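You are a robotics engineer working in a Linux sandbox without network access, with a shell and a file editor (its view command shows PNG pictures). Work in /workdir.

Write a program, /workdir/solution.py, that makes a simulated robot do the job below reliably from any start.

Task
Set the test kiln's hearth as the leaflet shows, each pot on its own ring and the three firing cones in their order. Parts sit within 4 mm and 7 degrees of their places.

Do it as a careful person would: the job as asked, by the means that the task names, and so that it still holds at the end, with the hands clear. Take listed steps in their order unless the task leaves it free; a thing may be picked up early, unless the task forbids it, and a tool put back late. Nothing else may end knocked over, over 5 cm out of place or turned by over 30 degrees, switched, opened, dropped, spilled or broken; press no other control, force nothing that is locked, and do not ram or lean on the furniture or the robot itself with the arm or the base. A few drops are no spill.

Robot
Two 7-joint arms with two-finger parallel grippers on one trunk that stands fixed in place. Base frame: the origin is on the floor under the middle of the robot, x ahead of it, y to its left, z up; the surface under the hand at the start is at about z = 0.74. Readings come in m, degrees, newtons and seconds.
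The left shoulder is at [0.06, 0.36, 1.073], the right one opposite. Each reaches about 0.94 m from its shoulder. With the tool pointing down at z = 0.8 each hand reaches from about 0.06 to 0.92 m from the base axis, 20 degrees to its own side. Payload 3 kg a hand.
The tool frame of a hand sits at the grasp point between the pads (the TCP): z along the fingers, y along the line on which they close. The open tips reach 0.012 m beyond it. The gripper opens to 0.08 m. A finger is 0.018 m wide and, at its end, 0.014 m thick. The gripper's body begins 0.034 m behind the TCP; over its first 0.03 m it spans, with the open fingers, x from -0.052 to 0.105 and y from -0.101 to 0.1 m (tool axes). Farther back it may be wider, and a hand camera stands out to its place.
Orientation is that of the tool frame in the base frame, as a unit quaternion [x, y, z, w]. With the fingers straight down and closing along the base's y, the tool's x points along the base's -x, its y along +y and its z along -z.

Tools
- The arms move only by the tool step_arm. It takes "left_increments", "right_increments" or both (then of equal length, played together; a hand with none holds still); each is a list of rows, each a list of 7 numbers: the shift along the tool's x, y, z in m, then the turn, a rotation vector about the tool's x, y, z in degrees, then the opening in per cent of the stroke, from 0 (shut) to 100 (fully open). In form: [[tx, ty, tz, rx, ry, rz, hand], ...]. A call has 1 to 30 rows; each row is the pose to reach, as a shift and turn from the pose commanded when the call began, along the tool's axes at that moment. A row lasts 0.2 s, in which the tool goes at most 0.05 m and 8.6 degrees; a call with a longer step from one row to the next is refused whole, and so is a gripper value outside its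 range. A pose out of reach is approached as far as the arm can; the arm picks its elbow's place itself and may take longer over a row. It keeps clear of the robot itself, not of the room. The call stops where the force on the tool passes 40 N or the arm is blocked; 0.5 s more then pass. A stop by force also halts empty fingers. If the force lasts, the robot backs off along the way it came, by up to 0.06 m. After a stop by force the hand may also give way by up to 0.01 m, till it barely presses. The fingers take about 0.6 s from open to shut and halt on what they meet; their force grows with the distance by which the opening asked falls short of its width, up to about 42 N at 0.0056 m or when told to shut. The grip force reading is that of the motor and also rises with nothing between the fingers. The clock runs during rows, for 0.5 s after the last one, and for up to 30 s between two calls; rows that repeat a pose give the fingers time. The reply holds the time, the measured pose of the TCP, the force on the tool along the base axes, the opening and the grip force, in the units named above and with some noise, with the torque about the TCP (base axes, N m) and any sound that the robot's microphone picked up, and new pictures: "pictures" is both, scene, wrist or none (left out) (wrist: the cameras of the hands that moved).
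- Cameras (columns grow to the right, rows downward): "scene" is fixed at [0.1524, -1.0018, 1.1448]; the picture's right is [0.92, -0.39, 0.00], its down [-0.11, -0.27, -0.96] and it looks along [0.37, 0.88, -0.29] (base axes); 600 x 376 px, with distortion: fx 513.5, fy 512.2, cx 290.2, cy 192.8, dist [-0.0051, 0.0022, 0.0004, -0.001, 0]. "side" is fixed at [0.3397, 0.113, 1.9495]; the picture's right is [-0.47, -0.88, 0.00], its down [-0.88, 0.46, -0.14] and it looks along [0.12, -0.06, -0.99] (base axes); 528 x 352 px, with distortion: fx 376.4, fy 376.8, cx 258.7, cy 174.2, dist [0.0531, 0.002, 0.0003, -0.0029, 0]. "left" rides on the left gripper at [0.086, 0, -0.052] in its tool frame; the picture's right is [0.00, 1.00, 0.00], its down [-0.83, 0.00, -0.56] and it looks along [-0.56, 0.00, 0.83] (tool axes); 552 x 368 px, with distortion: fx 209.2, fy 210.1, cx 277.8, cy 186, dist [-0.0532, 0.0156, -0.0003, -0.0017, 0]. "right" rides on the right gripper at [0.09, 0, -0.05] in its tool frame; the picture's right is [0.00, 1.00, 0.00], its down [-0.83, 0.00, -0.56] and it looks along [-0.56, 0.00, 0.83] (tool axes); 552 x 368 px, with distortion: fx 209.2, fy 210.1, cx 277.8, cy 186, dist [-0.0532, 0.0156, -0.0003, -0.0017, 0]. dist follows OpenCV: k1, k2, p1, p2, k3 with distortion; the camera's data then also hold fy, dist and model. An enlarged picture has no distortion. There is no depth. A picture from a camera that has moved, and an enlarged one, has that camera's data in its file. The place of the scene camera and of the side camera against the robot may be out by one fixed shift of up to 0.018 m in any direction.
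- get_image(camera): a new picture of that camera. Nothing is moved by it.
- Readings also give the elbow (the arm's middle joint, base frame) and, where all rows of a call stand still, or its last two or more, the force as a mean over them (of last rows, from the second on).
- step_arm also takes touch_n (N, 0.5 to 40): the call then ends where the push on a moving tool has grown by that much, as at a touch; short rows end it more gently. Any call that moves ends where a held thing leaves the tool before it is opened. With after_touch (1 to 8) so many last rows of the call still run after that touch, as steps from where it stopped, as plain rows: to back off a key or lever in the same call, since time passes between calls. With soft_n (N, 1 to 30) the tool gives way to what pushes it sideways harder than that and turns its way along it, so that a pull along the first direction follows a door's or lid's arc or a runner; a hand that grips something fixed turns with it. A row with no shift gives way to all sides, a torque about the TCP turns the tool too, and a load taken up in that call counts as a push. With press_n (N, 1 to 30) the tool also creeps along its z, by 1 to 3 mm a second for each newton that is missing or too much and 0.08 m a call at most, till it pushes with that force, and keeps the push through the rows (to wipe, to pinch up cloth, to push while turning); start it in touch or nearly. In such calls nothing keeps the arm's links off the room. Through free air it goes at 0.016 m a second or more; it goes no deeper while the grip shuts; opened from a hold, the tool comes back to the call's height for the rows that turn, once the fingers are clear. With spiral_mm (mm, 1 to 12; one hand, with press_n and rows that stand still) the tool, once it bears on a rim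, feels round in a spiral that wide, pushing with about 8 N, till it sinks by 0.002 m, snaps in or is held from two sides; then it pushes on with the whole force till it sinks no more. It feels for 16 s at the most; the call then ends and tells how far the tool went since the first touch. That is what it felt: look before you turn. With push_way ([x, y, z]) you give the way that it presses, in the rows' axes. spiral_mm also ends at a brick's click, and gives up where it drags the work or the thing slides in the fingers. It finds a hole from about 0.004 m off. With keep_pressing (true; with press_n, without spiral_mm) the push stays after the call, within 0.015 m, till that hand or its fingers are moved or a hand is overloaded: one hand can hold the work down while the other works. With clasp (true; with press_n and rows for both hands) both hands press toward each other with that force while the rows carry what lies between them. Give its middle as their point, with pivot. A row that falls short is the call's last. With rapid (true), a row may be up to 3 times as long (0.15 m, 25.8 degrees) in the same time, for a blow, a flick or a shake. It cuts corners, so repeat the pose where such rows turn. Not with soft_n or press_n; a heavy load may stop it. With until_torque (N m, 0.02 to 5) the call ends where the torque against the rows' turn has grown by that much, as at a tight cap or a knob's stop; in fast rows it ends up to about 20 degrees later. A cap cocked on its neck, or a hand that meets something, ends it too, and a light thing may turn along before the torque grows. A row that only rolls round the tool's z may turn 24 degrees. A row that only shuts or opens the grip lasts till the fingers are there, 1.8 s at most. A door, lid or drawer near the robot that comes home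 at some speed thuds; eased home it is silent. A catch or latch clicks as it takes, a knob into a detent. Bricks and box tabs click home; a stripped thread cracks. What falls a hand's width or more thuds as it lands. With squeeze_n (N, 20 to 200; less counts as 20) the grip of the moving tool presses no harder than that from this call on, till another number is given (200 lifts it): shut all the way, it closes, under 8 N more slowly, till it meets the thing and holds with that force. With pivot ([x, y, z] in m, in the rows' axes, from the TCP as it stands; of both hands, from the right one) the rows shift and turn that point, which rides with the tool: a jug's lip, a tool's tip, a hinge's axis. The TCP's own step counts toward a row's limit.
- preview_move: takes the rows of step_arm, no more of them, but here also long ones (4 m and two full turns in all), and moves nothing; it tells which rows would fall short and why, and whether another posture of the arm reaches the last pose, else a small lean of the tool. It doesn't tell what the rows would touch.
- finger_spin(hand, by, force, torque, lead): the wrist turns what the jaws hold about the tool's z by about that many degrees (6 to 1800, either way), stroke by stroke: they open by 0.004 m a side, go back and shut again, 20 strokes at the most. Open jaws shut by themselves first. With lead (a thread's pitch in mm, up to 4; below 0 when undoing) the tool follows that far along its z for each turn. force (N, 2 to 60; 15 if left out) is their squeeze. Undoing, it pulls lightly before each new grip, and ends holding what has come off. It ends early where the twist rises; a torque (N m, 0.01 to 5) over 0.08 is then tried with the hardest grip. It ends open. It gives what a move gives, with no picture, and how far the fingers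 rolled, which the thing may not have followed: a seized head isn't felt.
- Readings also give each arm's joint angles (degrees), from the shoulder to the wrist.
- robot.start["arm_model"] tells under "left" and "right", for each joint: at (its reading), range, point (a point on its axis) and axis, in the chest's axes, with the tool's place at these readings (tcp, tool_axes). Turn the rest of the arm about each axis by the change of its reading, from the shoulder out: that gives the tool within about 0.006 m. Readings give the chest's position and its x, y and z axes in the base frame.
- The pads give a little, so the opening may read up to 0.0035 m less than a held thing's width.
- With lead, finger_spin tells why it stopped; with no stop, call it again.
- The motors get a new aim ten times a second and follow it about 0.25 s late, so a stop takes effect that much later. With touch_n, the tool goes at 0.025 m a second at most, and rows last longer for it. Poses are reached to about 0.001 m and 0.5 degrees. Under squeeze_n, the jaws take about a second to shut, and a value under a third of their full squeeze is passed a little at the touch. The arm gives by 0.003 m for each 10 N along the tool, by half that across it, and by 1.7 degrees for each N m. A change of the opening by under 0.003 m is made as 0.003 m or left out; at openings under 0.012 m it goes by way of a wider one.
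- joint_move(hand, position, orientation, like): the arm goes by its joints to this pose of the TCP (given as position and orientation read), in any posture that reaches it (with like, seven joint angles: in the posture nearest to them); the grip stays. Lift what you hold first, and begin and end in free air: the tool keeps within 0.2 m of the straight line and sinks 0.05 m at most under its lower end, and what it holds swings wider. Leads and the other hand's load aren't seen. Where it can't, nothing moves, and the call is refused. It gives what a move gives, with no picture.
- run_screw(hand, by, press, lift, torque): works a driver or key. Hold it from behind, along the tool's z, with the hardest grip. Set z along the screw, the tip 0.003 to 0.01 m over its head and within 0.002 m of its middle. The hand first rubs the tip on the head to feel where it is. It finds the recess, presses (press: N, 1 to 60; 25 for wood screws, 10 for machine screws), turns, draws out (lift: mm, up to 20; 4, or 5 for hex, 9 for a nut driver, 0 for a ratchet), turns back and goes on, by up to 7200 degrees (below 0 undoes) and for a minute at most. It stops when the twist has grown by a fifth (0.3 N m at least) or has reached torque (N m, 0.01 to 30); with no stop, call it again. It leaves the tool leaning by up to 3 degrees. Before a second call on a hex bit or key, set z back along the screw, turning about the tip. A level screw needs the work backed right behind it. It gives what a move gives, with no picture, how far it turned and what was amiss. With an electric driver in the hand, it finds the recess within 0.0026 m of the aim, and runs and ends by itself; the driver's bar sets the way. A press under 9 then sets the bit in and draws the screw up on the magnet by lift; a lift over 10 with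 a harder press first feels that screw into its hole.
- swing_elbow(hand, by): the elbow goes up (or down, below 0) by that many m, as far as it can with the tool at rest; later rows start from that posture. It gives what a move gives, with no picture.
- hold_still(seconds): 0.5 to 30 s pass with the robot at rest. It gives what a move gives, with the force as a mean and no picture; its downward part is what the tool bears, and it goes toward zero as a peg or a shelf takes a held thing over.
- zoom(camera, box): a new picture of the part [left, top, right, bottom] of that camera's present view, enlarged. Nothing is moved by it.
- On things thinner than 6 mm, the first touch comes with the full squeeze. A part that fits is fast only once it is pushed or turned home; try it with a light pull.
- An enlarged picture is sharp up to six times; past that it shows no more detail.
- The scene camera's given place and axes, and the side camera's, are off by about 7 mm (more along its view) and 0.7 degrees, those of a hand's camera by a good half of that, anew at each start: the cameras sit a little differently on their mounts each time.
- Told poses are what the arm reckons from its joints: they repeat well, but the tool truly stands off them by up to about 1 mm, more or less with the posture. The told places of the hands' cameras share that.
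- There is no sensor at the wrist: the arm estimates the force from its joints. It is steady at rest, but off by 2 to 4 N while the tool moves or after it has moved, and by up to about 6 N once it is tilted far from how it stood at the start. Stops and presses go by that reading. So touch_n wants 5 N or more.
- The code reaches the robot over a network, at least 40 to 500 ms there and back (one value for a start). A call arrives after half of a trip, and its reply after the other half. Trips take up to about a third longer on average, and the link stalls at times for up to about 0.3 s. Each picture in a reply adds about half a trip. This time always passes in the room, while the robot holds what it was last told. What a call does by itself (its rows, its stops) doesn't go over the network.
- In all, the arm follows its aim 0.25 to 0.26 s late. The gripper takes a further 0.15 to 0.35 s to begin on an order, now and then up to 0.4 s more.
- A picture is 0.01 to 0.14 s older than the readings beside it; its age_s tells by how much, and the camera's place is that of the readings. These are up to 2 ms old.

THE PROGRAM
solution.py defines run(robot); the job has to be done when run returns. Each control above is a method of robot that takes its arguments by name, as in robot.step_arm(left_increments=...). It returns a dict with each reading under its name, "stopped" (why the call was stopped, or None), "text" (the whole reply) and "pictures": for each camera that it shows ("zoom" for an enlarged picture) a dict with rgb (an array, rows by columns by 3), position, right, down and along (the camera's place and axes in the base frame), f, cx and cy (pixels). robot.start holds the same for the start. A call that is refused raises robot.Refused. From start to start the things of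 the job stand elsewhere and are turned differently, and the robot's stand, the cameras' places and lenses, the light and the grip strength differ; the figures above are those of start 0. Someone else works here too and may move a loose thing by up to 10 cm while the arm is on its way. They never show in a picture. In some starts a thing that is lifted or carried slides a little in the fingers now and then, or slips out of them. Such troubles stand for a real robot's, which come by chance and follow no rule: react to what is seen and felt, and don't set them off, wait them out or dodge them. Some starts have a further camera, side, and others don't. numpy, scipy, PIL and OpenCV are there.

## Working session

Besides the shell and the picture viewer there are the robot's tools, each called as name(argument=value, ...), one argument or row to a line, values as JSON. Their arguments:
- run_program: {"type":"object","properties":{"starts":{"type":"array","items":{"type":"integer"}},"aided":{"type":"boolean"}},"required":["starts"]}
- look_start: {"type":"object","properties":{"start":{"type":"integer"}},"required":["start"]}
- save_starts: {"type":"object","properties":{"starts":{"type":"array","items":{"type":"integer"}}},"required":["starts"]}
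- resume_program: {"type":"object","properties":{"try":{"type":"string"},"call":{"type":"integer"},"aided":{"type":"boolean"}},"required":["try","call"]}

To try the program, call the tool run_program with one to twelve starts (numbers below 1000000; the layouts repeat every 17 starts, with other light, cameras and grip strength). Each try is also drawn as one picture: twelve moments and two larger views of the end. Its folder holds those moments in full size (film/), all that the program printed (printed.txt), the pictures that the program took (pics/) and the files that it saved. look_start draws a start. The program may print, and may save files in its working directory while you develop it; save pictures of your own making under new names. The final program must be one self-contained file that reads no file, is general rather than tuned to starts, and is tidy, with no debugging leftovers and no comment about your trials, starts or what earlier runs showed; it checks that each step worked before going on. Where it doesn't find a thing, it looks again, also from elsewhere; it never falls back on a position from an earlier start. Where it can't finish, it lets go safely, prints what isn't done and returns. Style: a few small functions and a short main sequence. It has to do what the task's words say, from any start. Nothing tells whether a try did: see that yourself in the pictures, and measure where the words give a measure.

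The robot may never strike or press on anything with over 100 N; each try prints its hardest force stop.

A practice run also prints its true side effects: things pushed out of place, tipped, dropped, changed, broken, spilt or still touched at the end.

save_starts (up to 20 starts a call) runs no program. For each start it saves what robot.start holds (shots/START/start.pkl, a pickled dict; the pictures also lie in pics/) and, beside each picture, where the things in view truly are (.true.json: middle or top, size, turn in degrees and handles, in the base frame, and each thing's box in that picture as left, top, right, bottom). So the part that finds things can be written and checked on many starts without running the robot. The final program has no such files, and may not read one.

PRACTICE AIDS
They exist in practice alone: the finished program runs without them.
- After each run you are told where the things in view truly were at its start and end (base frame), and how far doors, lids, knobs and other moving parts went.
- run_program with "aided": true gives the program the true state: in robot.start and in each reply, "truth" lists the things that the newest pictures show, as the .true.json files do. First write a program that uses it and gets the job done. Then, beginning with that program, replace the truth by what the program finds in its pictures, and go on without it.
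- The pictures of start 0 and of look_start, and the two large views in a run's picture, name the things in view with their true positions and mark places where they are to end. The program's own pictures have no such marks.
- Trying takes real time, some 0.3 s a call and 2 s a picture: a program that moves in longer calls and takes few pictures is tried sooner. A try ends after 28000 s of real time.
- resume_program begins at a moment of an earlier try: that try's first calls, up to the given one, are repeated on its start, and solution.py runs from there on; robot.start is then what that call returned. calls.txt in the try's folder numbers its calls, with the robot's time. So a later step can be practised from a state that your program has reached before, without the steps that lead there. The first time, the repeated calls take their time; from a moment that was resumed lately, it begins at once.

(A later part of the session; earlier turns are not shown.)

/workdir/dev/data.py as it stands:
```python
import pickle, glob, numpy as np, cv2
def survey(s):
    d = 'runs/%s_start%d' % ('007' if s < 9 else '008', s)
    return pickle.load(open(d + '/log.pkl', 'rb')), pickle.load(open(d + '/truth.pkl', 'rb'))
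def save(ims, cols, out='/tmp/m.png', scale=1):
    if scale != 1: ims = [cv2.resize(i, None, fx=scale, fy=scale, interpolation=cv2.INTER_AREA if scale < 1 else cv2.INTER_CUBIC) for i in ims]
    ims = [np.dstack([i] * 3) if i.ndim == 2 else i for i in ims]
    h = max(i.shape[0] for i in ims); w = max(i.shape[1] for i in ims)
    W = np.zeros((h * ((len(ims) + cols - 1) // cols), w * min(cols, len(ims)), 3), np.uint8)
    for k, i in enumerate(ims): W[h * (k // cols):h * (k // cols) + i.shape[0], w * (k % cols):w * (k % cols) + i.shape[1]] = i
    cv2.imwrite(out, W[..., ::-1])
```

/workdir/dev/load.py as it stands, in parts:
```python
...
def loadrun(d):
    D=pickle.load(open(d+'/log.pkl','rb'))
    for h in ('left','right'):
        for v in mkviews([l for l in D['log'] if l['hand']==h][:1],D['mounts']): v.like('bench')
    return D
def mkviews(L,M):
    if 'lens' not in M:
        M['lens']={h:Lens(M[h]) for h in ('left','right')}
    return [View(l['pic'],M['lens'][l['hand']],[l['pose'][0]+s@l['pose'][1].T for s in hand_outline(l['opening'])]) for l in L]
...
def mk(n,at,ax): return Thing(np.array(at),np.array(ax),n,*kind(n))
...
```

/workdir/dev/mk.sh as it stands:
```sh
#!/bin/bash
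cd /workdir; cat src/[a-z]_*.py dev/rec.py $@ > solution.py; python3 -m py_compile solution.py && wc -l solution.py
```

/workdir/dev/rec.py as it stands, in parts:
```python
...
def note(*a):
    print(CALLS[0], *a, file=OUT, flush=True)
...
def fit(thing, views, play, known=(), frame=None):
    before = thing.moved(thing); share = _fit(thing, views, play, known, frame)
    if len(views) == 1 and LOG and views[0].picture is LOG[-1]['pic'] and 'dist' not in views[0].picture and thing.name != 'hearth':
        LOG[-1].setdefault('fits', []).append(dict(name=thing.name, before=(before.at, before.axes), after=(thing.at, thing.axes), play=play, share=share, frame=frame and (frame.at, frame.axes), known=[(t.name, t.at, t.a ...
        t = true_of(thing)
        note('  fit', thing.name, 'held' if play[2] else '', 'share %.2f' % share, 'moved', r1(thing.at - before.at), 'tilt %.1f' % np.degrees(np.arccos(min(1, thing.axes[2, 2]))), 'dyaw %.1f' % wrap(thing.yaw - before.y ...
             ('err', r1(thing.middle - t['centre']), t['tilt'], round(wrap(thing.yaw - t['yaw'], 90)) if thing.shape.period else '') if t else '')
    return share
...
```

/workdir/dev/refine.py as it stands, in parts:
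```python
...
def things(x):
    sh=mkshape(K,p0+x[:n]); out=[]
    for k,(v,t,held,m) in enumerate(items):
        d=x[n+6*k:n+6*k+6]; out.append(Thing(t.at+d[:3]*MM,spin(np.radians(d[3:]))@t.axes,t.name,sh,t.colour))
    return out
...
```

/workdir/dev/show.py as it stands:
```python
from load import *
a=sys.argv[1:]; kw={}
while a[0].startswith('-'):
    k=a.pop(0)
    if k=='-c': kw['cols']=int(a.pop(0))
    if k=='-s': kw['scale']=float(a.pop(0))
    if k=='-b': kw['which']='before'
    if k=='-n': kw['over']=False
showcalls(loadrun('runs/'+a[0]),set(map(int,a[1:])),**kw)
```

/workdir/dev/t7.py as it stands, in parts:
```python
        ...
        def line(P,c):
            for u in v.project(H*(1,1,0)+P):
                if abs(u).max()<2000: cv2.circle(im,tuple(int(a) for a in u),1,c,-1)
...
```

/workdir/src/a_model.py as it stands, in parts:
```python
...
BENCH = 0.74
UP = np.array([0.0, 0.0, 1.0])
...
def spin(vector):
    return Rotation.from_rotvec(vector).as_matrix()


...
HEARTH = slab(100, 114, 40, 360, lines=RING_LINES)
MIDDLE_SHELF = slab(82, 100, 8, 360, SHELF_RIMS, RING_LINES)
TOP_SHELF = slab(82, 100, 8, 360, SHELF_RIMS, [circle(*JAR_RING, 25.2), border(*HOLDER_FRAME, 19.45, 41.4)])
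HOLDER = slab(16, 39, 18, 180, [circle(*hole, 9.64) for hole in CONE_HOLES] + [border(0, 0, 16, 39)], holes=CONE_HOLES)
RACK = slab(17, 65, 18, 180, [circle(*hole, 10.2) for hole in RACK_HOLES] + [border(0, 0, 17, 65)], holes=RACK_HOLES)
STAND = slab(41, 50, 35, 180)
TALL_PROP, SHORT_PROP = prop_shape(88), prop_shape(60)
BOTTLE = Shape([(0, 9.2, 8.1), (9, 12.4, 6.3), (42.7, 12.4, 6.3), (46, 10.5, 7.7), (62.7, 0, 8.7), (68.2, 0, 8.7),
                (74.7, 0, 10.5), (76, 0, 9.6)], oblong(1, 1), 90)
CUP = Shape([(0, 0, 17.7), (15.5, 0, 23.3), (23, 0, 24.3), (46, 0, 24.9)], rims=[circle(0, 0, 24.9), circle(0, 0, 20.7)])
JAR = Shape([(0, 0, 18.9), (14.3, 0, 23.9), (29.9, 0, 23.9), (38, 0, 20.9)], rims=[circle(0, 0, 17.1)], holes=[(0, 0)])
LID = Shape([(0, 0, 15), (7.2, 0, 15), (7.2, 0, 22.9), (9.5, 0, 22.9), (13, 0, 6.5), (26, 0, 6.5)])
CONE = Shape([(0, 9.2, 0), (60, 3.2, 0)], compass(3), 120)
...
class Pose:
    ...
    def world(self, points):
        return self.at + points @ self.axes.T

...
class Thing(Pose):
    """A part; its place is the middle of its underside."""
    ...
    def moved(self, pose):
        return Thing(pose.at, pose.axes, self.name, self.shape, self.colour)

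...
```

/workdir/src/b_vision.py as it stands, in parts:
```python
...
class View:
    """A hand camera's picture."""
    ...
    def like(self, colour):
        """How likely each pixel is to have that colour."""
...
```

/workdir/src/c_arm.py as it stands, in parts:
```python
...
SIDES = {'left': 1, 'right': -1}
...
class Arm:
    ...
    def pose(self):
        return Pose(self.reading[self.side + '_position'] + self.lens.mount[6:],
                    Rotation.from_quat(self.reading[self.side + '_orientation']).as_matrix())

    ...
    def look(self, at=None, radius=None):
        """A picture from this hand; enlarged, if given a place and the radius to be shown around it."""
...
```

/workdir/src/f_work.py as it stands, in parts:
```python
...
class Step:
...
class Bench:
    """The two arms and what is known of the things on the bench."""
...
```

View /workdir/runs/018_start9/film.png

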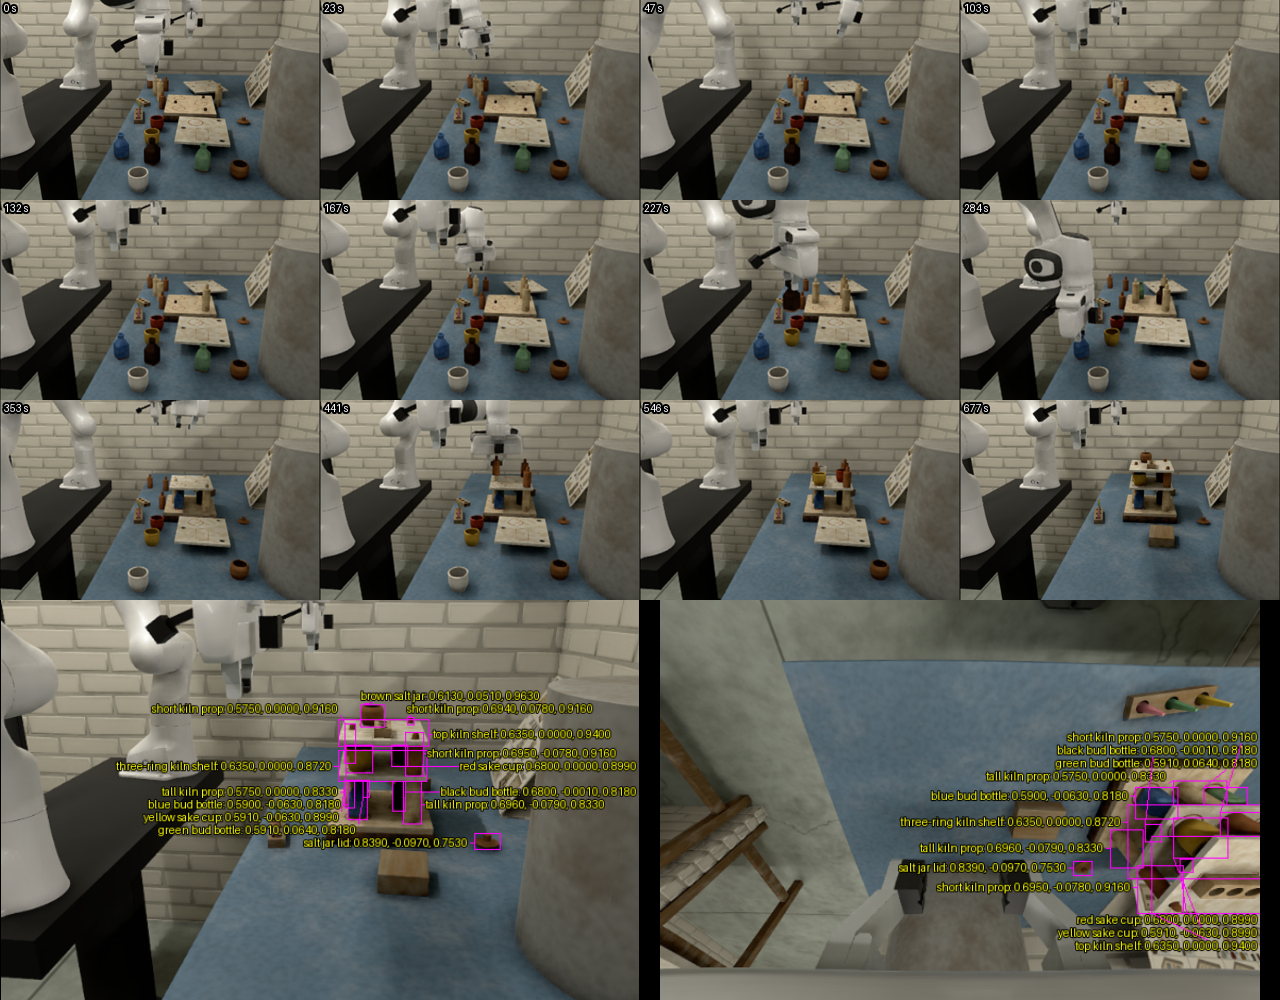

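```bash
cd /workdir; python3 -c "
import pickle,pprint
s=pickle.load(open('shots/0/start.pkl','rb')); pprint.pprint(s['arm_model']['left']['axis']); print(s['arm_model']['left']['range'])
import cv2,glob,numpy as np
fs=['runs/018_start9/film/07_284s.png','runs/018_start9/film/06_227s.png','runs/018_start9/film/05_167s.png','runs/018_start9/film/09_441s.png']
fs+=sorted(glob.glob('runs/018_start10/film/*.png'))[4:9]
ims=[cv2.resize(cv2.imread(f),(600,376)) for f in fs]
cv2.imwrite('/tmp/m.png',np.vstack([np.hstack(ims[i:i+3]) for i in (0,3,6)]))
"; ls shots/0/pics start0/pics
```

```text
[[0.0, 0.0, -1.0],
 [0.0781, 0.9969, 0.0],
 [-0.0706, 0.0055, -0.9975],
 [0.0796, 0.9968, -0.0001],
 [-0.822, 0.0657, 0.5657],
 [0.0801, 0.9968, 0.0006],
 [-0.0018, -0.0004, 1.0]]
[[-164.0, 164.0], [-99.0, 99.0], [-164.0, 164.0], [6.0, 174.0], [-164.0, 164.0], [-33.0, 179.0], [-209.0, 119.0]]
shots/0/pics:
000_left.json
000_left.png
000_left.true.json
000_right.json
000_right.png
000_right.true.json
000_scene.json
000_scene.png
000_scene.true.json
000_side.json
000_side.png
000_side.true.json

start0/pics:
000_left.json
000_left.png
000_right.json
000_right.png
000_scene.json
000_scene.png
000_side.json
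000_side.png
```

View /tmp/m.png

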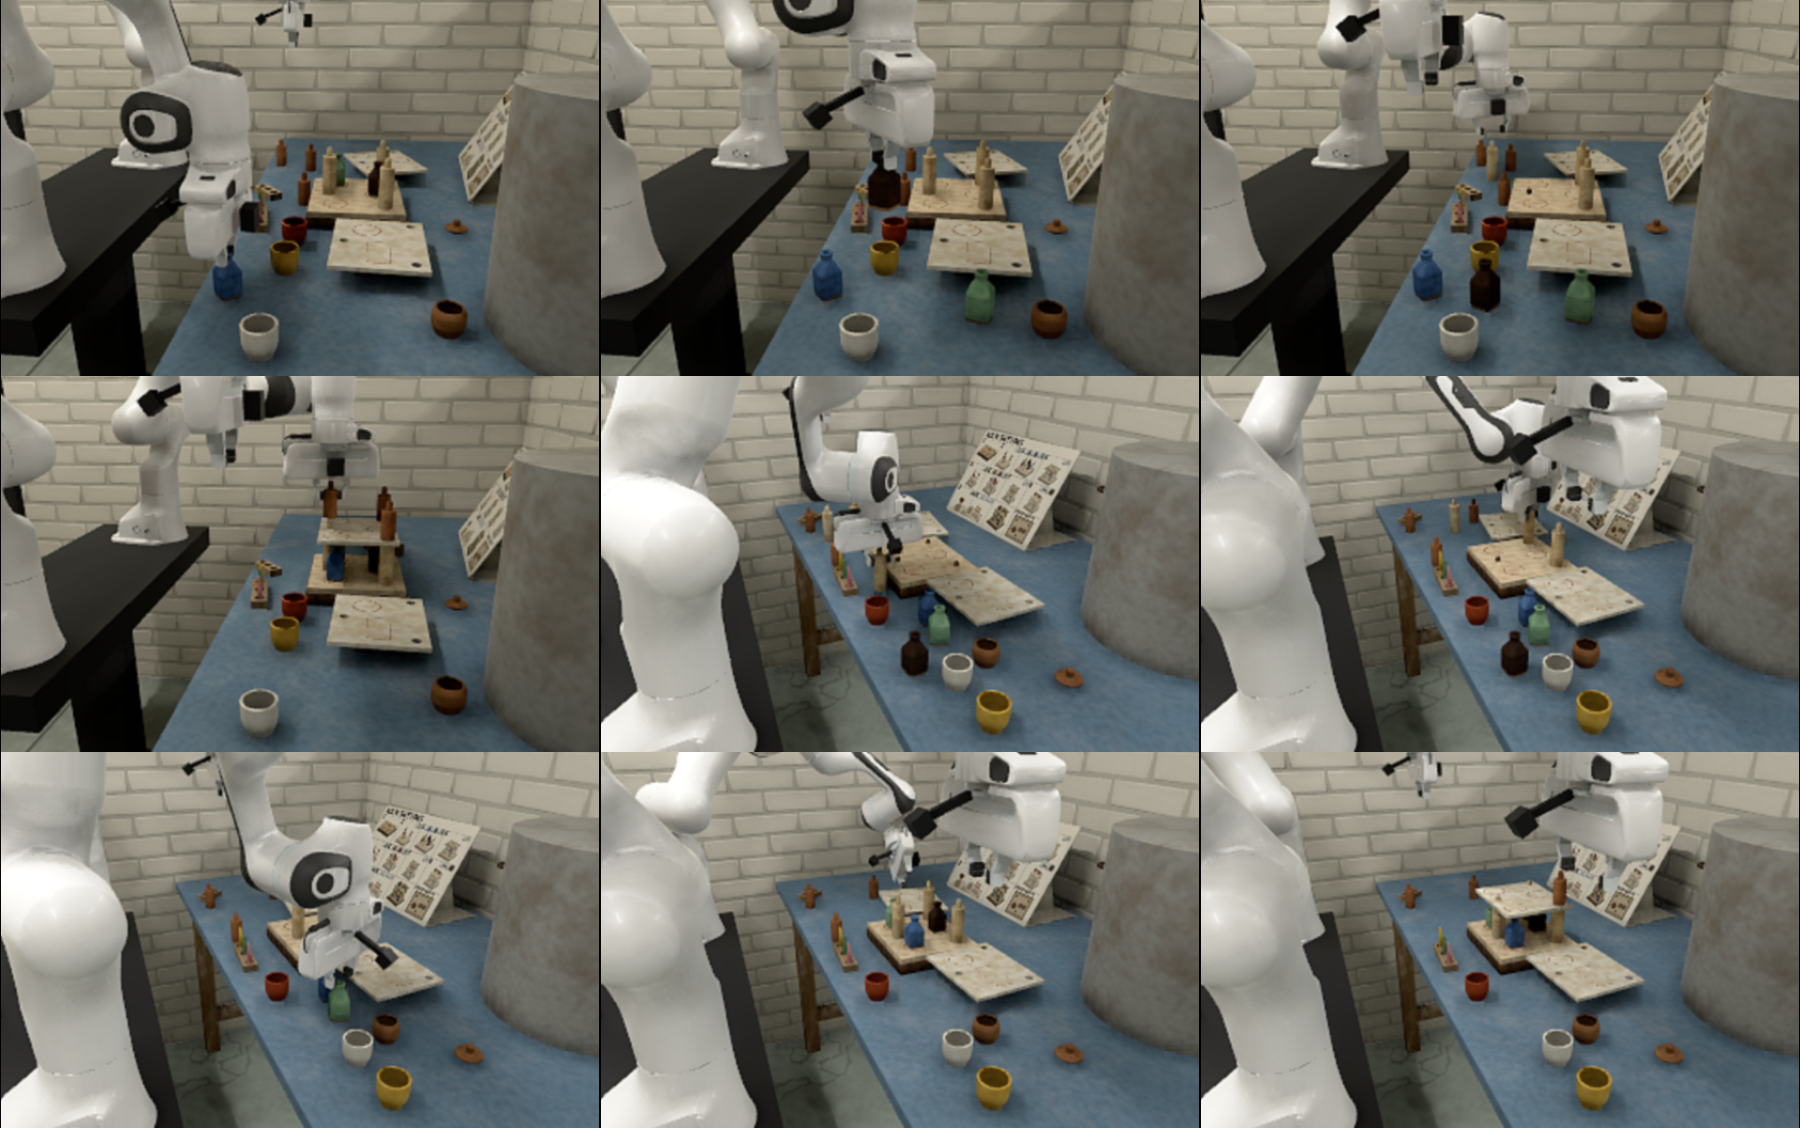

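View /workdir/start0/pics/000_side.png

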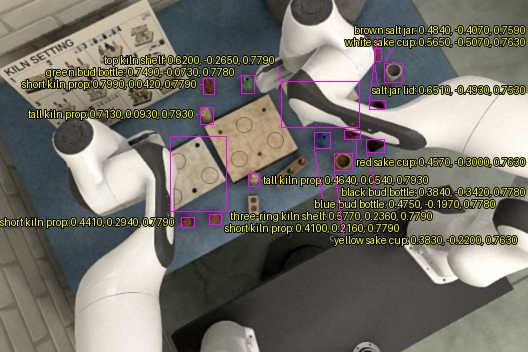

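```bash
cd /workdir; cat dev/t10.py; cat > dev/t14.py <<'EOF'
from load import *
import re,ast
S=pickle.load(open('/workdir/shots/0/start.pkl','rb'))
def fk(side,q):
    m=S['arm_model'][side]; T=Pose(np.array(S['chest position'])); out=[]
    for p,a,q0,qq in zip(m['point'],m['axis'],m['at'],q):
        p=np.array(p);a=np.array(a)/np.linalg.norm(a); out.append((T.world(p),T.axes@a))
        T=T@Pose(p)@Pose(np.zeros(3),spin(a*np.radians(qq-q0)))@Pose(-p)
    return out,T@Pose(np.array(m['tcp']),np.array(m['tool_axes']).T)
class R: start=S
arms={s:Arm(R,s) for s in SIDES}
def model(arm,pose):
    along=pose.axes[:,2]; flange=pose.at-0.207*along; fore=flange-arm.shoulder
    for _ in range(3):
        out=fore-fore@along*along; out/=np.linalg.norm(out)
        wrist=flange-0.088*out; line=arm.shoulder-wrist; L=np.linalg.norm(line); line/=L
        a=np.arccos(min((L*L+.393**2-.327**2)/(2*L*.393),1))+np.radians(12.1)
        up=(UP-line[2]*line)/np.linalg.norm(line[:2])
        fore=-(np.cos(a)*line+np.sin(a)*up)
    return wrist,fore,np.cross(out,along)*-arm.sign
E=[]
for d in sorted(glob.glob('/workdir/runs/01[78]_start*')):
    for l in open(d+'/joints.txt'):
        w=l.split(' ',2); ls=[ast.literal_eval(x) for x in re.findall(r'\[.*?\]',w[2])]
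        J,tool=fk(w[1],ls[1]); arm=arms[w[1]]
        if tool.at[2]>1.02: continue
        wr,fore,inner=model(arm,tool)
        ax6=J[5][1]*-arm.sign; f5=J[4][1]*-arm.sign
        E.append((np.linalg.norm(arm.wrist(tool)-J[5][0]),np.linalg.norm(wr-J[5][0]),np.degrees(np.arccos(np.clip(inner@ax6,-1,1))),np.degrees(np.arccos(np.clip(fore@f5,-1,1))),np.degrees(np.arccos(-tool.axes[2,2])),ls[1][2],ls[1][4]))
E=np.array(E); print(len(E))
for lo,hi in((0,5),(5,20),(20,45),(45,100)):
    e=E[(E[:,4]>=lo)&(E[:,4]<hi)]; print(lo,hi,len(e)); print(np.percentile(np.abs(e),[50,90,99,100],axis=0))
J,tool=fk('right',[11,60,10,70,7,30,-37]); print(J[5],J[4],tool.at)
EOF
cd dev; python3 t14.py
```

```text
from load import *
import time
S=pickle.load(open('dev/surveys.pkl','rb')); ims=[]
class R: pass
r=R(); r.start=pickle.load(open('shots/0/start.pkl','rb'))
for s in map(int,sys.argv[1:]):
    t0=time.time(); D=S[s]; V=mkviews(D['log'],D['mounts']); W=world_of(s); b=Bench(r); b.hearth=W[0]; b.things=W; W[-1].name='cone holder'
    b.things += [Thing(t.at - STAND.height * UP, t.axes, 'stand', STAND) for t in W[1:3]]
    b.things += [cone_in(*b.named('rack'), c, V) for c in ('pink', 'yellow', 'green')]
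    b.room,b.front=room_heights(V,b.things); b.steps=leaflet(b); line='%d front %.3f '%(s,b.front-b.hearth.at[0])
    im=(np.clip((b.relief().widened[0.003]-0.72)*800,0,255)).astype(np.uint8); im=np.dstack([im]*3)
    def tr(t,g):
        global line
        line+='[aside %s %s] '%(t.name,np.round((g.at-t.at)[:2],2)); a,c=[tuple(int(v) for v in ((p.at[:2]-CORNER)/CELL)[::-1]) for p in (t,g)]; cv2.arrowedLine(im,a,c,(255,0,0),2); t.set(g)
    b.transfer=tr; b.make_room()
    for st in b.steps:
        t=st.thing
        if t.shape in GRIPS:
            P=plans(b.arms,b.relief(t),t,st.goal)
            if not P or P[0].cost>6: line+="%s %s; "%(t.name,(round(P[0].cost),GRIPS[t.shape].index(P[0].grip)) if P else "NONE")
        else:
            P=shelf_plans(b.arm_for(t),b.room,b.others(t),t,st.goal)
            line+='%s %s; '%(t.name[:3],(round(P[0].cost),P[0].slant,round(P[0].hold.at[0]*1000),round((abs(t.at[1]-b.hearth.at[1])-.214)*1000)) if P else 'NONE')
        t.set(st.goal)
    print(line,round(time.time()-t0),flush=True); cv2.imwrite('/tmp/rel%02d.png'%s,im[::-1,::-1,::-1][60:-60,80:-80])
4073
0 5 2121
[[ 0.0065  0.0063  4.1014  2.5681  0.6107 10.      7.    ]
 [ 0.0158  0.0157 10.2823  6.922   1.2077 22.     18.    ]
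 [ 0.0242  0.0241 15.7216 10.8372  2.8416 33.     26.    ]
 [ 0.0412  0.041  26.8763 13.3792  4.0287 48.     38.    ]]
5 20 824
[[ 0.0072  0.0067  4.3342  3.1071 10.508  10.      8.    ]
 [ 0.0263  0.0192 12.5366  7.595  16.3487 24.     26.    ]
 [ 0.0637  0.0308 20.1655 12.3516 19.6032 40.     61.08  ]
 [ 0.075   0.0676 45.1412 15.7246 19.9194 47.     66.    ]]
20 45 304
[[ 0.0313  0.0106  6.916   4.1732 24.2995 12.     32.    ]
 [ 0.0689  0.0332 21.7529 11.6793 33.9708 35.     69.    ]
 [ 0.0872  0.0798 53.9624 37.8975 36.8672 96.1    86.    ]
 [ 0.091   0.0865 58.9058 39.0558 37.1158 99.     93.    ]]
45 100 675
[[ 0.0496  0.0038  2.4961 15.744  77.9017 33.     60.    ]
 [ 0.0656  0.0118  7.734  29.596  87.067  52.     80.    ]
 [ 0.0799  0.0177 11.5736 38.8172 87.549  66.     90.    ]
 [ 0.0852  0.0181 11.793  39.4366 87.7808 68.     92.    ]]
(array([ 0.6932, -0.1635,  0.9813]), array([-0.1925,  0.951 ,  0.2421])) (array([ 0.6932, -0.1635,  0.9813]), array([ 0.7138,  0.305 , -0.6304])) [ 0.8341 -0.0941  0.8205]/workdir/dev/t14.py:29: RuntimeWarning: invalid value encountered in arccos
  E.append((np.linalg.norm(arm.wrist(tool)-J[5][0]),np.linalg.norm(wr-J[5][0]),np.degrees(np.arccos(np.clip(inner@ax6,-1,1))),np.degrees(np.arccos(np.clip(fore@f5,-1,1))),np.degrees(np.arccos(-tool.axes[2,2])),ls[1][2],ls[1][4]))
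```

```bash
cd /workdir; cat > dev/t15.py <<'EOF'
from load import *
for d in sorted(glob.glob('/workdir/runs/01[678]_start*'),key=lambda d:int(d.split('start')[1])):
    D=loadrun(d); tr=open(d+'/trace.txt').read().split('\n'); line=''
    stops=[int(l.split()[0]) for l in tr if 'STOP' in l or 'look_for' in l]
    for l in D['log']:
        for f in l.get('fits',[]):
            if f['name']=='rack' or line and f['name']=='cone holder':
                v=mkviews([l],D['mounts'])[0]; t=mk(f['name'],*f['after']); t0=t.moved(t); known=[mk(*k) for k in f['known']]
                sh=fit(t,[v],(4,4,4,0,0,3),known); dd=(t.at-t0.at)*1000
                if f['name']=='rack': line+='\n %s %d %s rack dz %.1f (%.2f)'%(d.split('start')[1],l['call'],l['hand'],dd[2],sh); d1=dd@l['pose'][1]
                else:
                    d2=dd@l['pose'][1]
                    line+=' holder dz %.1f (%.2f) net %s'%(dd[2],sh,np.round(l['pose'][1]@(d2-d1),1))
                    line+=' HITS %d'%sum(l['call']<s<l['call']+18 for s in stops) if any(l['call']<s<l['call']+8 for s in stops) else ''
            elif line and 'cone' in f['name'] and f['play'][2]:
                line+=' | inhand %s'%np.round((np.array(f['after'][0])-f['before'][0])*1000,1)
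    print(line,end='',flush=True)
EOF
cd dev; OMP_NUM_THREADS=1 python3 t15.py
```

```text
 1 414 left rack dz -0.7 (1.00) holder dz -0.0 (1.00) net [-0.3 -0.1  0.7] | inhand [0.1 0.8 0.2]
 1 433 right rack dz -0.8 (0.99) holder dz -0.9 (0.99) net [-0.2  0.  -0.1] | inhand [-1.6  2.4 -1.2]
 1 452 right rack dz -1.1 (1.00) holder dz 0.5 (0.87) net [ 0.1 -1.   1.6] | inhand [-0.4 -0.7 -0.4]
 2 426 right rack dz -0.1 (1.00) holder dz -0.2 (1.00) net [ 0.1  0.  -0.1] | inhand [ 0.4 -0.4  0.1]
 2 445 right rack dz -0.9 (1.00) holder dz -0.1 (1.00) net [-0.1 -0.7  0.9] | inhand [-0.3 -1.5 -0. ]
 2 464 right rack dz -0.7 (1.00) holder dz 0.2 (0.88) net [ 0.1 -0.5  0.9] | inhand [-0.7 -0.7  0.3]
 3 407 left rack dz -0.0 (1.00) holder dz 0.2 (0.97) net [-0.   0.2  0.3] | inhand [0.2 3.5 0.5]
 3 427 left rack dz -0.6 (0.98) holder dz -0.1 (0.96) net [0.2 0.1 0.4] | inhand [0.1 1.6 0.3]
 3 447 left rack dz -0.3 (1.00) holder dz -0.4 (0.99) net [ 0.   0.  -0.1] | inhand [ 1.   1.2 -0.3]
 5 396 right rack dz -0.8 (1.00) holder dz -0.8 (0.99) net [ 0.  -0.2  0. ] | inhand [ 0.2  0.5 -0.5]
 5 416 right rack dz -1.1 (0.99) holder dz -0.4 (1.00) net [-0.4 -0.8  0.6] | inhand [ 1.   0.8 -0.8]
 5 437 left rack dz -1.0 (1.00) holder dz -0.2 (0.96) net [0.1 0.5 0.8] | inhand [-0.4 -1.7  0.5]
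 6 439 right rack dz -0.6 (1.00) holder dz -0.8 (1.00) net [ 0.4 -0.2 -0.2] | inhand [0.7 0.8 0. ]
 6 459 right rack dz -1.0 (0.99) holder dz -0.1 (1.00) net [-0.3 -1.2  0.9] | inhand [ 0.1  3.5 -0.1]
 6 480 right rack dz -0.8 (1.00) holder dz -0.0 (0.95) net [ 0.1 -0.6  0.8] | inhand [-0.1  1.5 -0.1]
 7 431 left rack dz -0.7 (1.00) holder dz 0.5 (1.00) net [0.  0.5 1.2] | inhand [-0.3  0.8  0.3]
 7 450 left rack dz -0.3 (1.00) holder dz 0.1 (1.00) net [0.  0.2 0.3] | inhand [-0.3  0.5 -0.1]
 7 469 right rack dz -0.7 (1.00) holder dz 0.9 (1.00) net [ 0.1 -1.   1.7] | inhand [-0.8 -0.7  0.2]
 8 391 right rack dz -1.6 (1.00) holder dz -0.0 (0.99) net [-1.  -0.4  1.6] HITS 4 | inhand [-2.2 -2.2  0. ] | inhand [-0.1 -0.4  0.2] | inhand [0.  0.1 0.1] | inhand [-0.1 -0.1 -0. ] | inhand [-0.  -0.  -0.3]
 8 427 right rack dz -0.3 (1.00) holder dz -0.8 (1.00) net [-0.1  0.5 -0.6] | inhand [-0.9  1.7  0.2]
 8 448 right rack dz -0.6 (1.00) holder dz 0.0 (0.97) net [ 0.1 -0.3  0.6] | inhand [-0.4 -0.4  0.1]
 10 399 left rack dz -0.3 (1.00) holder dz 0.7 (1.00) net [0.  0.6 0.9] | inhand [0.3 0.7 1.1]
 10 418 left rack dz -0.0 (1.00) holder dz 0.5 (1.00) net [-0.   0.3  0.5] | inhand [-0.3  0.8  0.6]
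 10 437 left rack dz -0.3 (1.00) holder dz -0.0 (0.98) net [0.  0.2 0.3] | inhand [0.9 2.1 0.2]
 11 420 right rack dz -0.7 (0.98) holder dz -0.7 (1.00) net [ 0.2 -0.2  0. ] | inhand [ 1.1 -0.4 -0.9]
 11 439 right rack dz -0.5 (0.99) holder dz -0.7 (1.00) net [-0.1  0.1 -0.1] | inhand [-1.2  0.6 -0.2]
 11 460 right rack dz -0.6 (1.00) holder dz -0.6 (0.99) net [0.1 0.3 0.1] HITS 3 | inhand [-1.2  1.9 -0.3] | inhand [ 0.2 -0.7 -0.4] | inhand [ 0.1 -0.4  0. ] | inhand [ 0.1 -0.1  0.2]
 12 392 right rack dz -0.7 (0.99) holder dz -0.7 (1.00) net [ 0.3 -0.3 -0. ] HITS 1 | inhand [-0.2 -0.4 -0.1]
 13 393 right rack dz -0.8 (0.99) holder dz -0.6 (1.00) net [-0.  -0.3  0.2] | inhand [ 0.1 -1.1  0.6]
 13 413 right rack dz -1.2 (0.98) holder dz 2.6 (0.95) net [ 0.3 -4.8  3.8] | inhand [ 1.5  2.8 -2.5]
 13 434 right rack dz -0.6 (1.00) holder dz -0.7 (0.96) net [ 0.1  0.4 -0. ] | inhand [ 1.2 -1.  -0.2]
 14 392 right rack dz -0.2 (1.00) holder dz -0.1 (0.98) net [-0.  -0.1  0.1] | inhand [ 0.  -1.1  0.2]
 14 411 right rack dz -0.8 (1.00) holder dz 0.1 (0.99) net [ 0.  -0.1  0.8] | inhand [-0.1 -0.2  0.4]
 14 431 right rack dz -0.4 (1.00) holder dz 0.9 (0.98) net [ 0.  -0.9  1.3] | inhand [ 0.5 -0.2  0.8]
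 15 392 right rack dz -1.0 (1.00) holder dz -0.8 (0.97) net [-0.  -0.4  0.2] HITS 1 | inhand [-0.7  1.  -1.1]
 16 387 right rack dz -0.3 (1.00) holder dz -0.2 (0.99) net [ 0.  -0.2  0.2] | inhand [-0.8 -0.4  0.3]
 16 406 right rack dz -0.8 (1.00) holder dz -0.3 (0.99) net [-0.1 -0.4  0.4] | inhand [-1.   0.7 -0.3]
 16 426 left rack dz -0.3 (0.99) holder dz -0.0 (0.98) net [0.  0.1 0.2] | inhand [-0.9  2.   0.9]
```

```bash
cd /workdir; awk '$1>=394 && $1<=405' runs/018_start12/joints.txt | cut -c1-150; echo; awk '$1>=394 && $1<=405' runs/018_start15/joints.txt| cut -c1-150; echo;  awk '$1>=464 && $1<=487' runs/018_start11/joints.txt| cut -c1-150; python3 dev/show.py -c 4 018_start11 467 468 472 476 480 485 && cp /tmp/m.png /tmp/m1.png; python3 dev/show.py -c 4 018_start15 393 399 400 405; python3 -c "
import cv2,numpy as np
a=cv2.imread('/tmp/m1.png');b=cv2.imread('/tmp/m.png');w=max(a.shape[1],b.shape[1])
cv2.imwrite('/tmp/m.png',np.vstack([np.pad(i,((0,0),(0,w-i.shape[1]),(0,0))) for i in (a,b)]))"; sed -n '/transfer green cone/,$p' runs/018_start11/trace.txt | cut -c1-150
```

```text
394 right [0.496, -0.0916, 0.8227] [26, 20, 5, 144, -3, 1, -3] [0.222, -0.2739, 1.343] [-0.2, -0.7, 2.0] 0.0202
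395 right [0.4959, -0.092, 0.7876] [27, 26, 3, 143, -4, -5, -2] [0.2469, -0.2588, 1.3211] [-0.2, -0.8, 2.0] 0.0202
396 right [0.4959, -0.0921, 0.7875] [27, 26, 3, 143, -4, -5, -2] [0.2469, -0.2588, 1.3211] [-0.2, -0.9, 2.0] 0.008
397 right [0.4964, -0.0924, 1.0187] [20, -9, 11, 142, 6, 30, -9] [0.085, -0.3339, 1.3981] [-0.6, -1.3, 1.2] 0.008
398 right [0.6823, -0.0131, 1.0181] [21, 24, 9, 99, -4, 41, 2] [0.244, -0.276, 1.329] [-0.4, -2.2, 1.0] 0.008
401 right [0.6816, -0.0137, 1.0083] [21, 24, 9, 100, -4, 40, 2] [0.2472, -0.2749, 1.3269] [0.2, -0.8, 0.7] 0.008
402 right [0.6814, -0.0136, 0.9928] [21, 25, 9, 101, -4, 38, 2] [0.2511, -0.2739, 1.3241] [-1.2, -1.0, 1.4] 0.008
403 right [0.6814, -0.0136, 0.9929] [21, 25, 9, 101, -4, 38, 2] [0.2511, -0.2739, 1.3241] [-1.2, -0.9, 1.4] 0.0208
404 right [0.6814, -0.0137, 1.0457] [20, 22, 10, 98, -3, 44, 2] [0.2371, -0.2801, 1.336] [-0.5, -0.9, 1.1] 0.0208

394 right [0.4245, -0.0752, 0.8235] [31, 14, 7, 147, 18, 15, -71] [0.1891, -0.27, 1.3591] [0.2, -1.4, 0.3] 0.0202
395 right [0.4253, -0.0749, 0.7856] [32, 21, 7, 145, 21, 10, -75] [0.2159, -0.2509, 1.3391] [-0.1, 0.6, 1.8] 0.0202
396 right [0.4255, -0.0747, 0.7859] [31, 21, 8, 145, 21, 11, -75] [0.2161, -0.253, 1.3391] [-0.1, -0.4, 0.8] 0.0082
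397 right [0.4242, -0.0748, 1.0185] [31, -13, 5, 142, 11, 47, -64] [0.0659, -0.3479, 1.3991] [-0.1, 1.5, -0.7] 0.0082
398 right [0.6364, -0.0127, 1.0167] [30, 22, 0, 97, 9, 57, -65] [0.2309, -0.2629, 1.334] [-0.1, -0.1, 1.1] 0.0082
401 right [0.6358, -0.0146, 1.0072] [30, 23, -1, 98, 7, 56, -65] [0.2321, -0.261, 1.332] [-1.0, -0.4, 1.7] 0.0082
402 right [0.6364, -0.0135, 0.9928] [30, 24, 0, 98, 8, 54, -65] [0.2362, -0.2591, 1.3289] [-1.1, -0.7, 1.0] 0.0082
403 right [0.6364, -0.0138, 0.9927] [30, 24, 0, 99, 8, 54, -65] [0.2349, -0.26, 1.33] [-0.9, -0.1, 0.9] 0.0202
404 right [0.6366, -0.0135, 1.0456] [30, 21, 0, 95, 7, 60, -64] [0.224, -0.2672, 1.339] [-0.1, -0.3, 0.2] 0.0202

464 right [0.5888, -0.1034, 0.7869] [46, 34, -19, 121, -64, 18, 119] [0.249, -0.2051, 1.2899] [0.7, 0.2, 2.2] 0.0078
465 right [0.5888, -0.1038, 1.0671] [42, 1, -11, 124, -40, 45, 85] [0.1341, -0.3139, 1.388] [-1.4, 0.6, 3.1] 0.0078
466 right [0.7303, -0.1184, 1.0668] [10, 25, 4, 89, 32, 61, -86] [0.265, -0.3167, 1.3239] [0.4, -2.2, -0.1] 0.0078
467 right [0.7358, -0.1194, 1.0171] [10, 30, 4, 89, 35, 59, -95] [0.2831, -0.3141, 1.307] [0.2, -1.0, 0.7] 0.0078
470 right [0.7354, -0.1205, 1.0089] [11, 29, 4, 92, 35, 55, -96] [0.28, -0.3131, 1.31] [0.5, 0.3, 1.1] 0.0078
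471 right [0.7356, -0.121, 1.0033] [11, 29, 4, 92, 35, 54, -96] [0.281, -0.3128, 1.3079] [-0.4, -0.3, 1.3] 0.0078
472 right [0.7358, -0.1206, 1.012] [11, 29, 4, 91, 35, 55, -96] [0.2791, -0.3139, 1.3111] [0.3, -1.0, 0.2] 0.0078
474 right [0.7378, -0.122, 1.0085] [10, 29, 4, 92, 36, 54, -96] [0.2791, -0.3139, 1.3111] [0.4, -1.1, 0.4] 0.0078
475 right [0.7374, -0.121, 1.0036] [10, 29, 4, 92, 36, 53, -96] [0.281, -0.314, 1.3088] [0.5, -1.5, -0.5] 0.0078
476 right [0.7352, -0.1213, 1.0126] [10, 28, 4, 92, 37, 54, -96] [0.2779, -0.3161, 1.312] [1.4, -1.0, -0.7] 0.0078
478 right [0.737, -0.1197, 1.0081] [10, 29, 5, 92, 38, 54, -96] [0.28, -0.316, 1.3111] [0.5, -0.3, -0.8] 0.0078
479 right [0.7367, -0.1199, 1.0034] [10, 29, 5, 93, 38, 53, -96] [0.281, -0.3161, 1.309] [-0.8, -0.3, -0.5] 0.0078
480 right [0.7368, -0.121, 1.0125] [9, 28, 5, 92, 38, 54, -96] [0.279, -0.317, 1.3111] [-0.4, -1.6, -1.4] 0.0078
482 right [0.7343, -0.1209, 1.0081] [9, 28, 5, 93, 38, 53, -97] [0.2779, -0.3172, 1.3121] [-0.1, -1.6, -0.1] 0.0078
483 right [0.7348, -0.1197, 0.9925] [9, 30, 5, 94, 39, 52, -97] [0.283, -0.317, 1.307] [-0.5, 0.5, -0.4] 0.0078
484 right [0.7347, -0.1197, 0.9924] [9, 30, 5, 94, 39, 52, -97] [0.283, -0.317, 1.307] [-0.6, 0.5, -0.3] 0.0208
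485 right [0.7347, -0.12, 1.0455] [9, 26, 5, 91, 37, 57, -93] [0.2702, -0.3202, 1.3202] [0.1, -0.1, -0.1] 0.0208
487 right [0.4513, -0.4227, 1.0817] [-6, -27, -3, 144, -2, 63, -8] [-0.0111, -0.3579, 1.3919] [0.4, 1.0, 0.1] 0.0208
453 transfer green cone [ 0.593 -0.102  0.745] -> [0.0, -66.0, 209.0]
456 take right cost 6.3 grip 0 pick [-15. -29. -27.] place 90.0
460   fit rack  share 0.99 moved [-0.1, -0.6, 0.0] tilt 0.0 dyaw 0.0 z 0.7400 
461   fit green cone  share 0.92 moved [-1.0, 0.9, 0.0] tilt 0.0 dyaw -0.4 z 0.7450 
464   shut 0.0078 27.3 [0.7, 0.2, 2.2]
468   fit cone holder  share 0.99 moved [0.0, 0.1, 0.0] tilt 0.0 dyaw 0.1 z 0.9440 
469   fit green cone held share 1.00 moved [-1.2, 1.9, -0.3] tilt 2.1 dyaw 0.7 z 0.9749 
471    STOP stopped in row 9 (right hand): the force on the tool changed by as much as was asked; the  [0.7356, -0.121, 1.0033] [-0.4, -0.3, 1.3] 0.00
473   fit green cone held share 1.00 moved [0.2, -0.7, -0.4] tilt 1.1 dyaw 0.9 z 0.9692 
475    STOP stopped in row 10 (right hand): the force on the tool changed by as much as was asked; the [0.7374, -0.121, 1.0036] [0.5, -1.5, -0.5] 0.00
477   fit green cone held share 1.00 moved [0.1, -0.4, 0.0] tilt 1.0 dyaw 1.0 z 0.9699 
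479    STOP stopped in row 9 (right hand): the force on the tool changed by as much as was asked; the  [0.7367, -0.1199, 1.0034] [-0.8, -0.3, -0.5] 0.
481   fit green cone held share 1.00 moved [0.1, -0.1, 0.2] tilt 0.5 dyaw 0.3 z 0.9701 
486   fit green cone  share 0.80 moved [-1.0, 0.6, 0.0] tilt 0.0 dyaw 0.3 z 0.9490 
487 end elbow y 0.4778 hearth [ 0.73419702 -0.05033838  0.74000979] cpu 62 real 908
```

View /tmp/m.png

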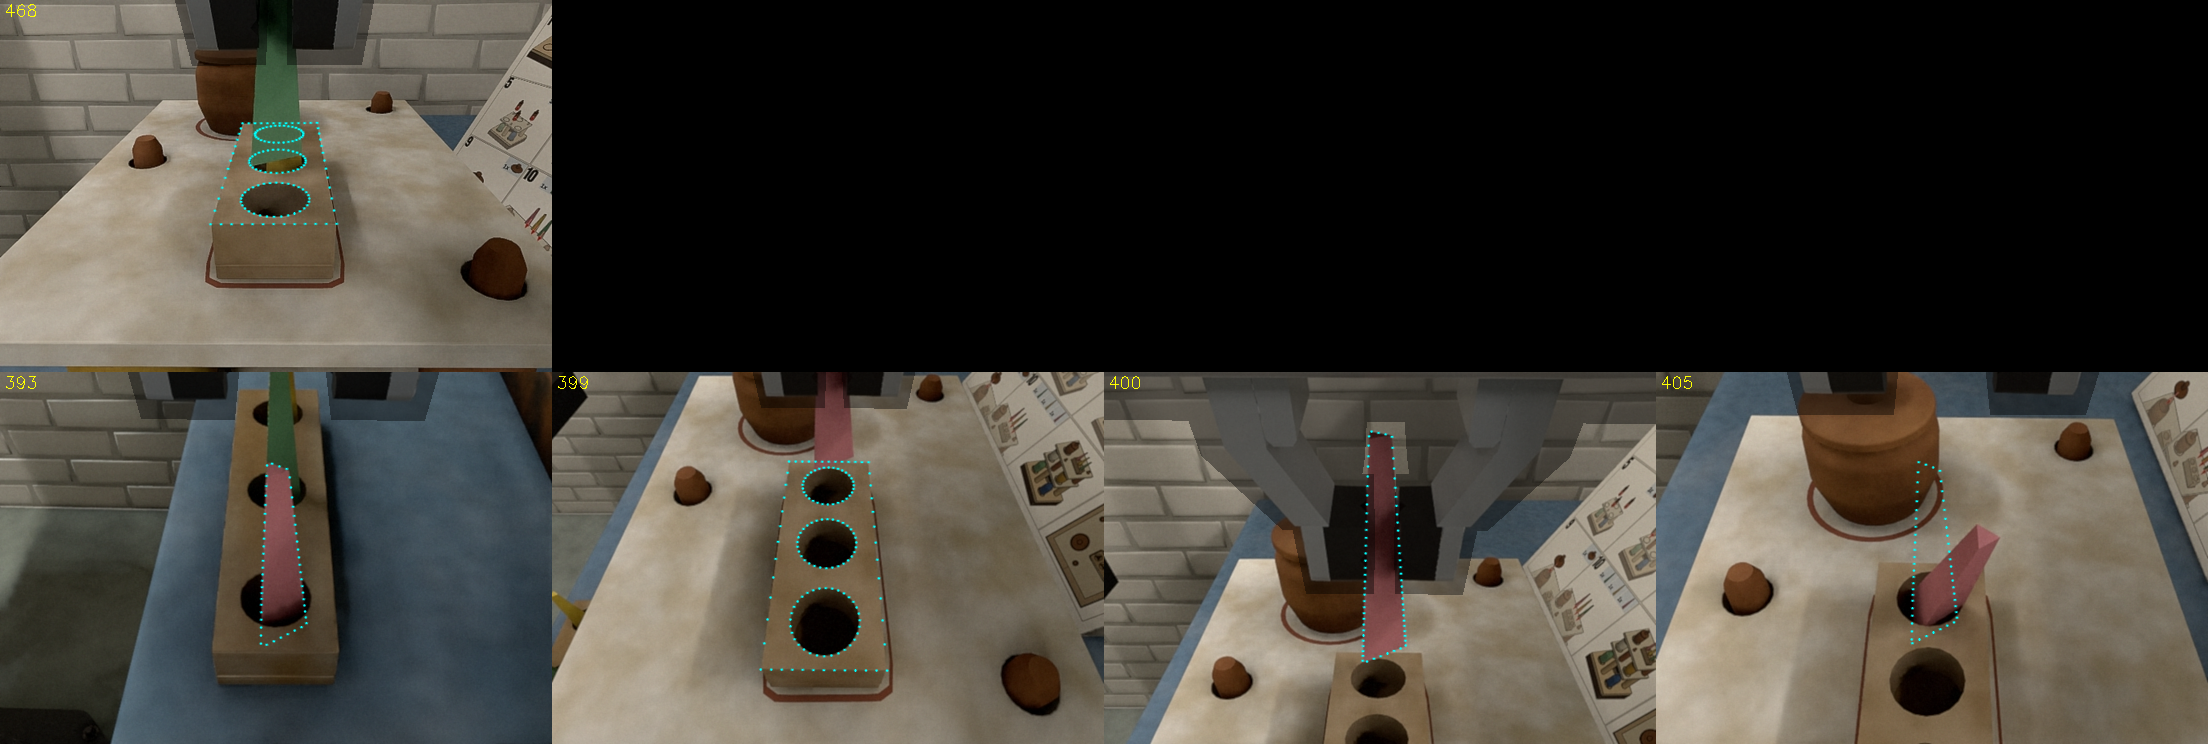

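```bash
cd /workdir; tail -30 runs/018_start12/calls.txt | head -8; cat > dev/resume.py <<'EOF'

# ---- dev: go on from a saved state
def restore(bench, rundir, call):
    D = pickle.load(open('/workdir/runs/' + rundir + '/log.pkl', 'rb')); S = D['states'][call]
    K = {'hearth':(HEARTH,'brick'),'three-ring shelf':(MIDDLE_SHELF,'white'),'top shelf':(TOP_SHELF,'white'),'short prop':(SHORT_PROP,'brown'),'tall prop':(TALL_PROP,'tan'),'jar':(JAR,'brown'),'lid':(LID,'brown'),'rack':(RACK,'tan'),'cone holder':(HOLDER,'brick'),'stand':(STAND,'')}
    bench.things = [Thing(at, ax, n, *(K.get(n) or ({'cup':CUP,'bottle':BOTTLE,'cone':CONE}[n.split()[1]], n.split()[0]))) for n, at, ax in S['things']]
    bench.hearth = bench.things[0]; bench.front = S['front']
    bench.room = np.where(D['room'], BENCH + 0.34, BENCH).astype(np.float32)
    for a in bench.arms:
        a.lens.mount[:] = S['mounts'][a.side]
        first = next(l for l in D['log'] if l['hand'] == a.side)
        View(first['pic'], a.lens, []).like('bench')
    bench.steps = [Step(bench.things[k], Pose(at, ax)) for k, at, ax in S['steps']]
def resumed(rundir, call):
    def survey(self): restore(self, rundir, call)
    Bench.survey = survey; Bench.make_room = lambda self: None
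    globals()['leaflet'] = lambda bench: bench.steps
    _i = Arm.__init__
    def init(self, robot, side):
        S0 = pickle.load(open('/workdir/shots/0/start.pkl', 'rb')); L = pickle.load(open('/workdir/runs/' + rundir + '/log.pkl', 'rb'))['log']
        robot.start.setdefault('arm_model', S0['arm_model']); robot.start.setdefault('chest position', S0['chest position'])
        robot.start['pictures'] = dict(robot.start.get('pictures') or {}, **robot.get_image(camera=side)['pictures'])
        _i(self, robot, side); self.grip = self.opening
    Arm.__init__ = init
EOF
cat > /tmp/x.py <<'EOF'
resumed('018_start12', 386)
_g2 = Arm.set_grip
def g2(self, opening, **kw):
    if opening > 0: self.look(self.pose.at - 0.02 * UP, 0.045); note('pic before')
    r = _g2(self, opening, **kw)
    self.look(self.pose.at - 0.02 * UP, 0.045); note('pic after', opening)
    return r
Arm.set_grip = g2
EOF
sh dev/mk.sh dev/resume.py /tmp/x.py; grep -n "^38[0-9]" runs/018_start12/calls.txt | cut -c1-150
```

```text
386 790.7 s zoom
387 794.8 s step_arm
388 795.3 s preview_move
389 798.4 s step_arm
390 798.8 s get_image
391 800.8 s step_arm
392 801.2 s zoom
393 801.9 s zoom
1334 solution.py
380:380 780.7 s zoom
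381:381 781.5 s zoom
382:382 783.5 s step_arm
383:383 786.5 s step_arm
384:384 788.4 s step_arm
385:385 790.3 s step_arm
386:386 790.7 s zoom
387:387 794.8 s step_arm
388:388 795.3 s preview_move
389:389 798.4 s step_arm
```

resume_program(
  try="018_start12",
  call=386,
  aided=true,
)

```text
start 12: the program ran to its end; ended at 916 s after 69 calls; force stops 0; side effects: none; picture: runs/019_start12/film.png
truly, at the start (base frame, m): tall kiln prop middle [0.461, 0.078, 0.793], turned -109.0 degrees; tall kiln prop middle [0.563, 0.213, 0.793], turned 91.0 degrees; tall kiln prop middle [0.57, 0.316, 0.793], turned 74.0 degrees; green bud bottle middle [0.871, -0.068, 0.778], turned -101.0 degrees; black bud bottle middle [0.796, -0.441, 0.778], turned -118.0 degrees; blue bud bottle middle [0.577, -0.186, 0.778], turned -74.0 degrees; three-ring kiln shelf middle [0.795, 0.221, 0.779], turned -90.0 degrees; short kiln prop middle [0.55, 0.428, 0.779], turned 180.0 degrees; short kiln prop middle [0.504, 0.333, 0.779], turned 70.0 degrees; short kiln prop middle [0.491, 0.273, 0.779], turned 20.0 degrees; white sake cup middle [0.584, -0.376, 0.763], turned 88.0 degrees; red sake cup middle [0.499, -0.234, 0.763], turned 72.0 degrees; yellow sake cup middle [0.578, -0.265, 0.763], turned -90.0 degrees; top kiln shelf middle [0.709, -0.253, 0.779], turned -89.0 degrees; brown salt jar middle [0.683, -0.472, 0.759], turned 7.0 degrees; salt jar lid middle [0.505, -0.365, 0.753], turned 152.0 degrees
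truly, at the end (base frame, m): tall kiln prop middle [0.745, -0.078, 0.833], turned -139.0 degrees; tall kiln prop middle [0.746, 0.077, 0.833], turned 91.0 degrees; tall kiln prop middle [0.624, 0.0, 0.833], turned 44.0 degrees; green bud bottle middle [0.641, 0.064, 0.818], turned -180.0 degrees; black bud bottle middle [0.731, 0.0, 0.818], turned -89.0 degrees; blue bud bottle middle [0.641, -0.063, 0.818], turned 180.0 degrees; three-ring kiln shelf middle [0.685, 0.0, 0.872], turned -90.0 degrees; short kiln prop middle [0.625, 0.0, 0.915], turned 135.0 degrees; short kiln prop middle [0.746, 0.078, 0.915], turned 70.0 degrees; short kiln prop middle [0.745, -0.078, 0.915], turned -25.0 degrees; white sake cup middle [0.642, 0.065, 0.899], turned 88.0 degrees; red sake cup middle [0.731, 0.001, 0.899], turned 102.0 degrees; yellow sake cup middle [0.64, -0.064, 0.899], turned 15.0 degrees; top kiln shelf middle [0.686, 0.0, 0.94], turned -90.0 degrees; brown salt jar middle [0.663, 0.051, 0.963], turned 52.0 degrees; salt jar lid middle [0.663, 0.051, 0.988], turned -177.0 degrees
```

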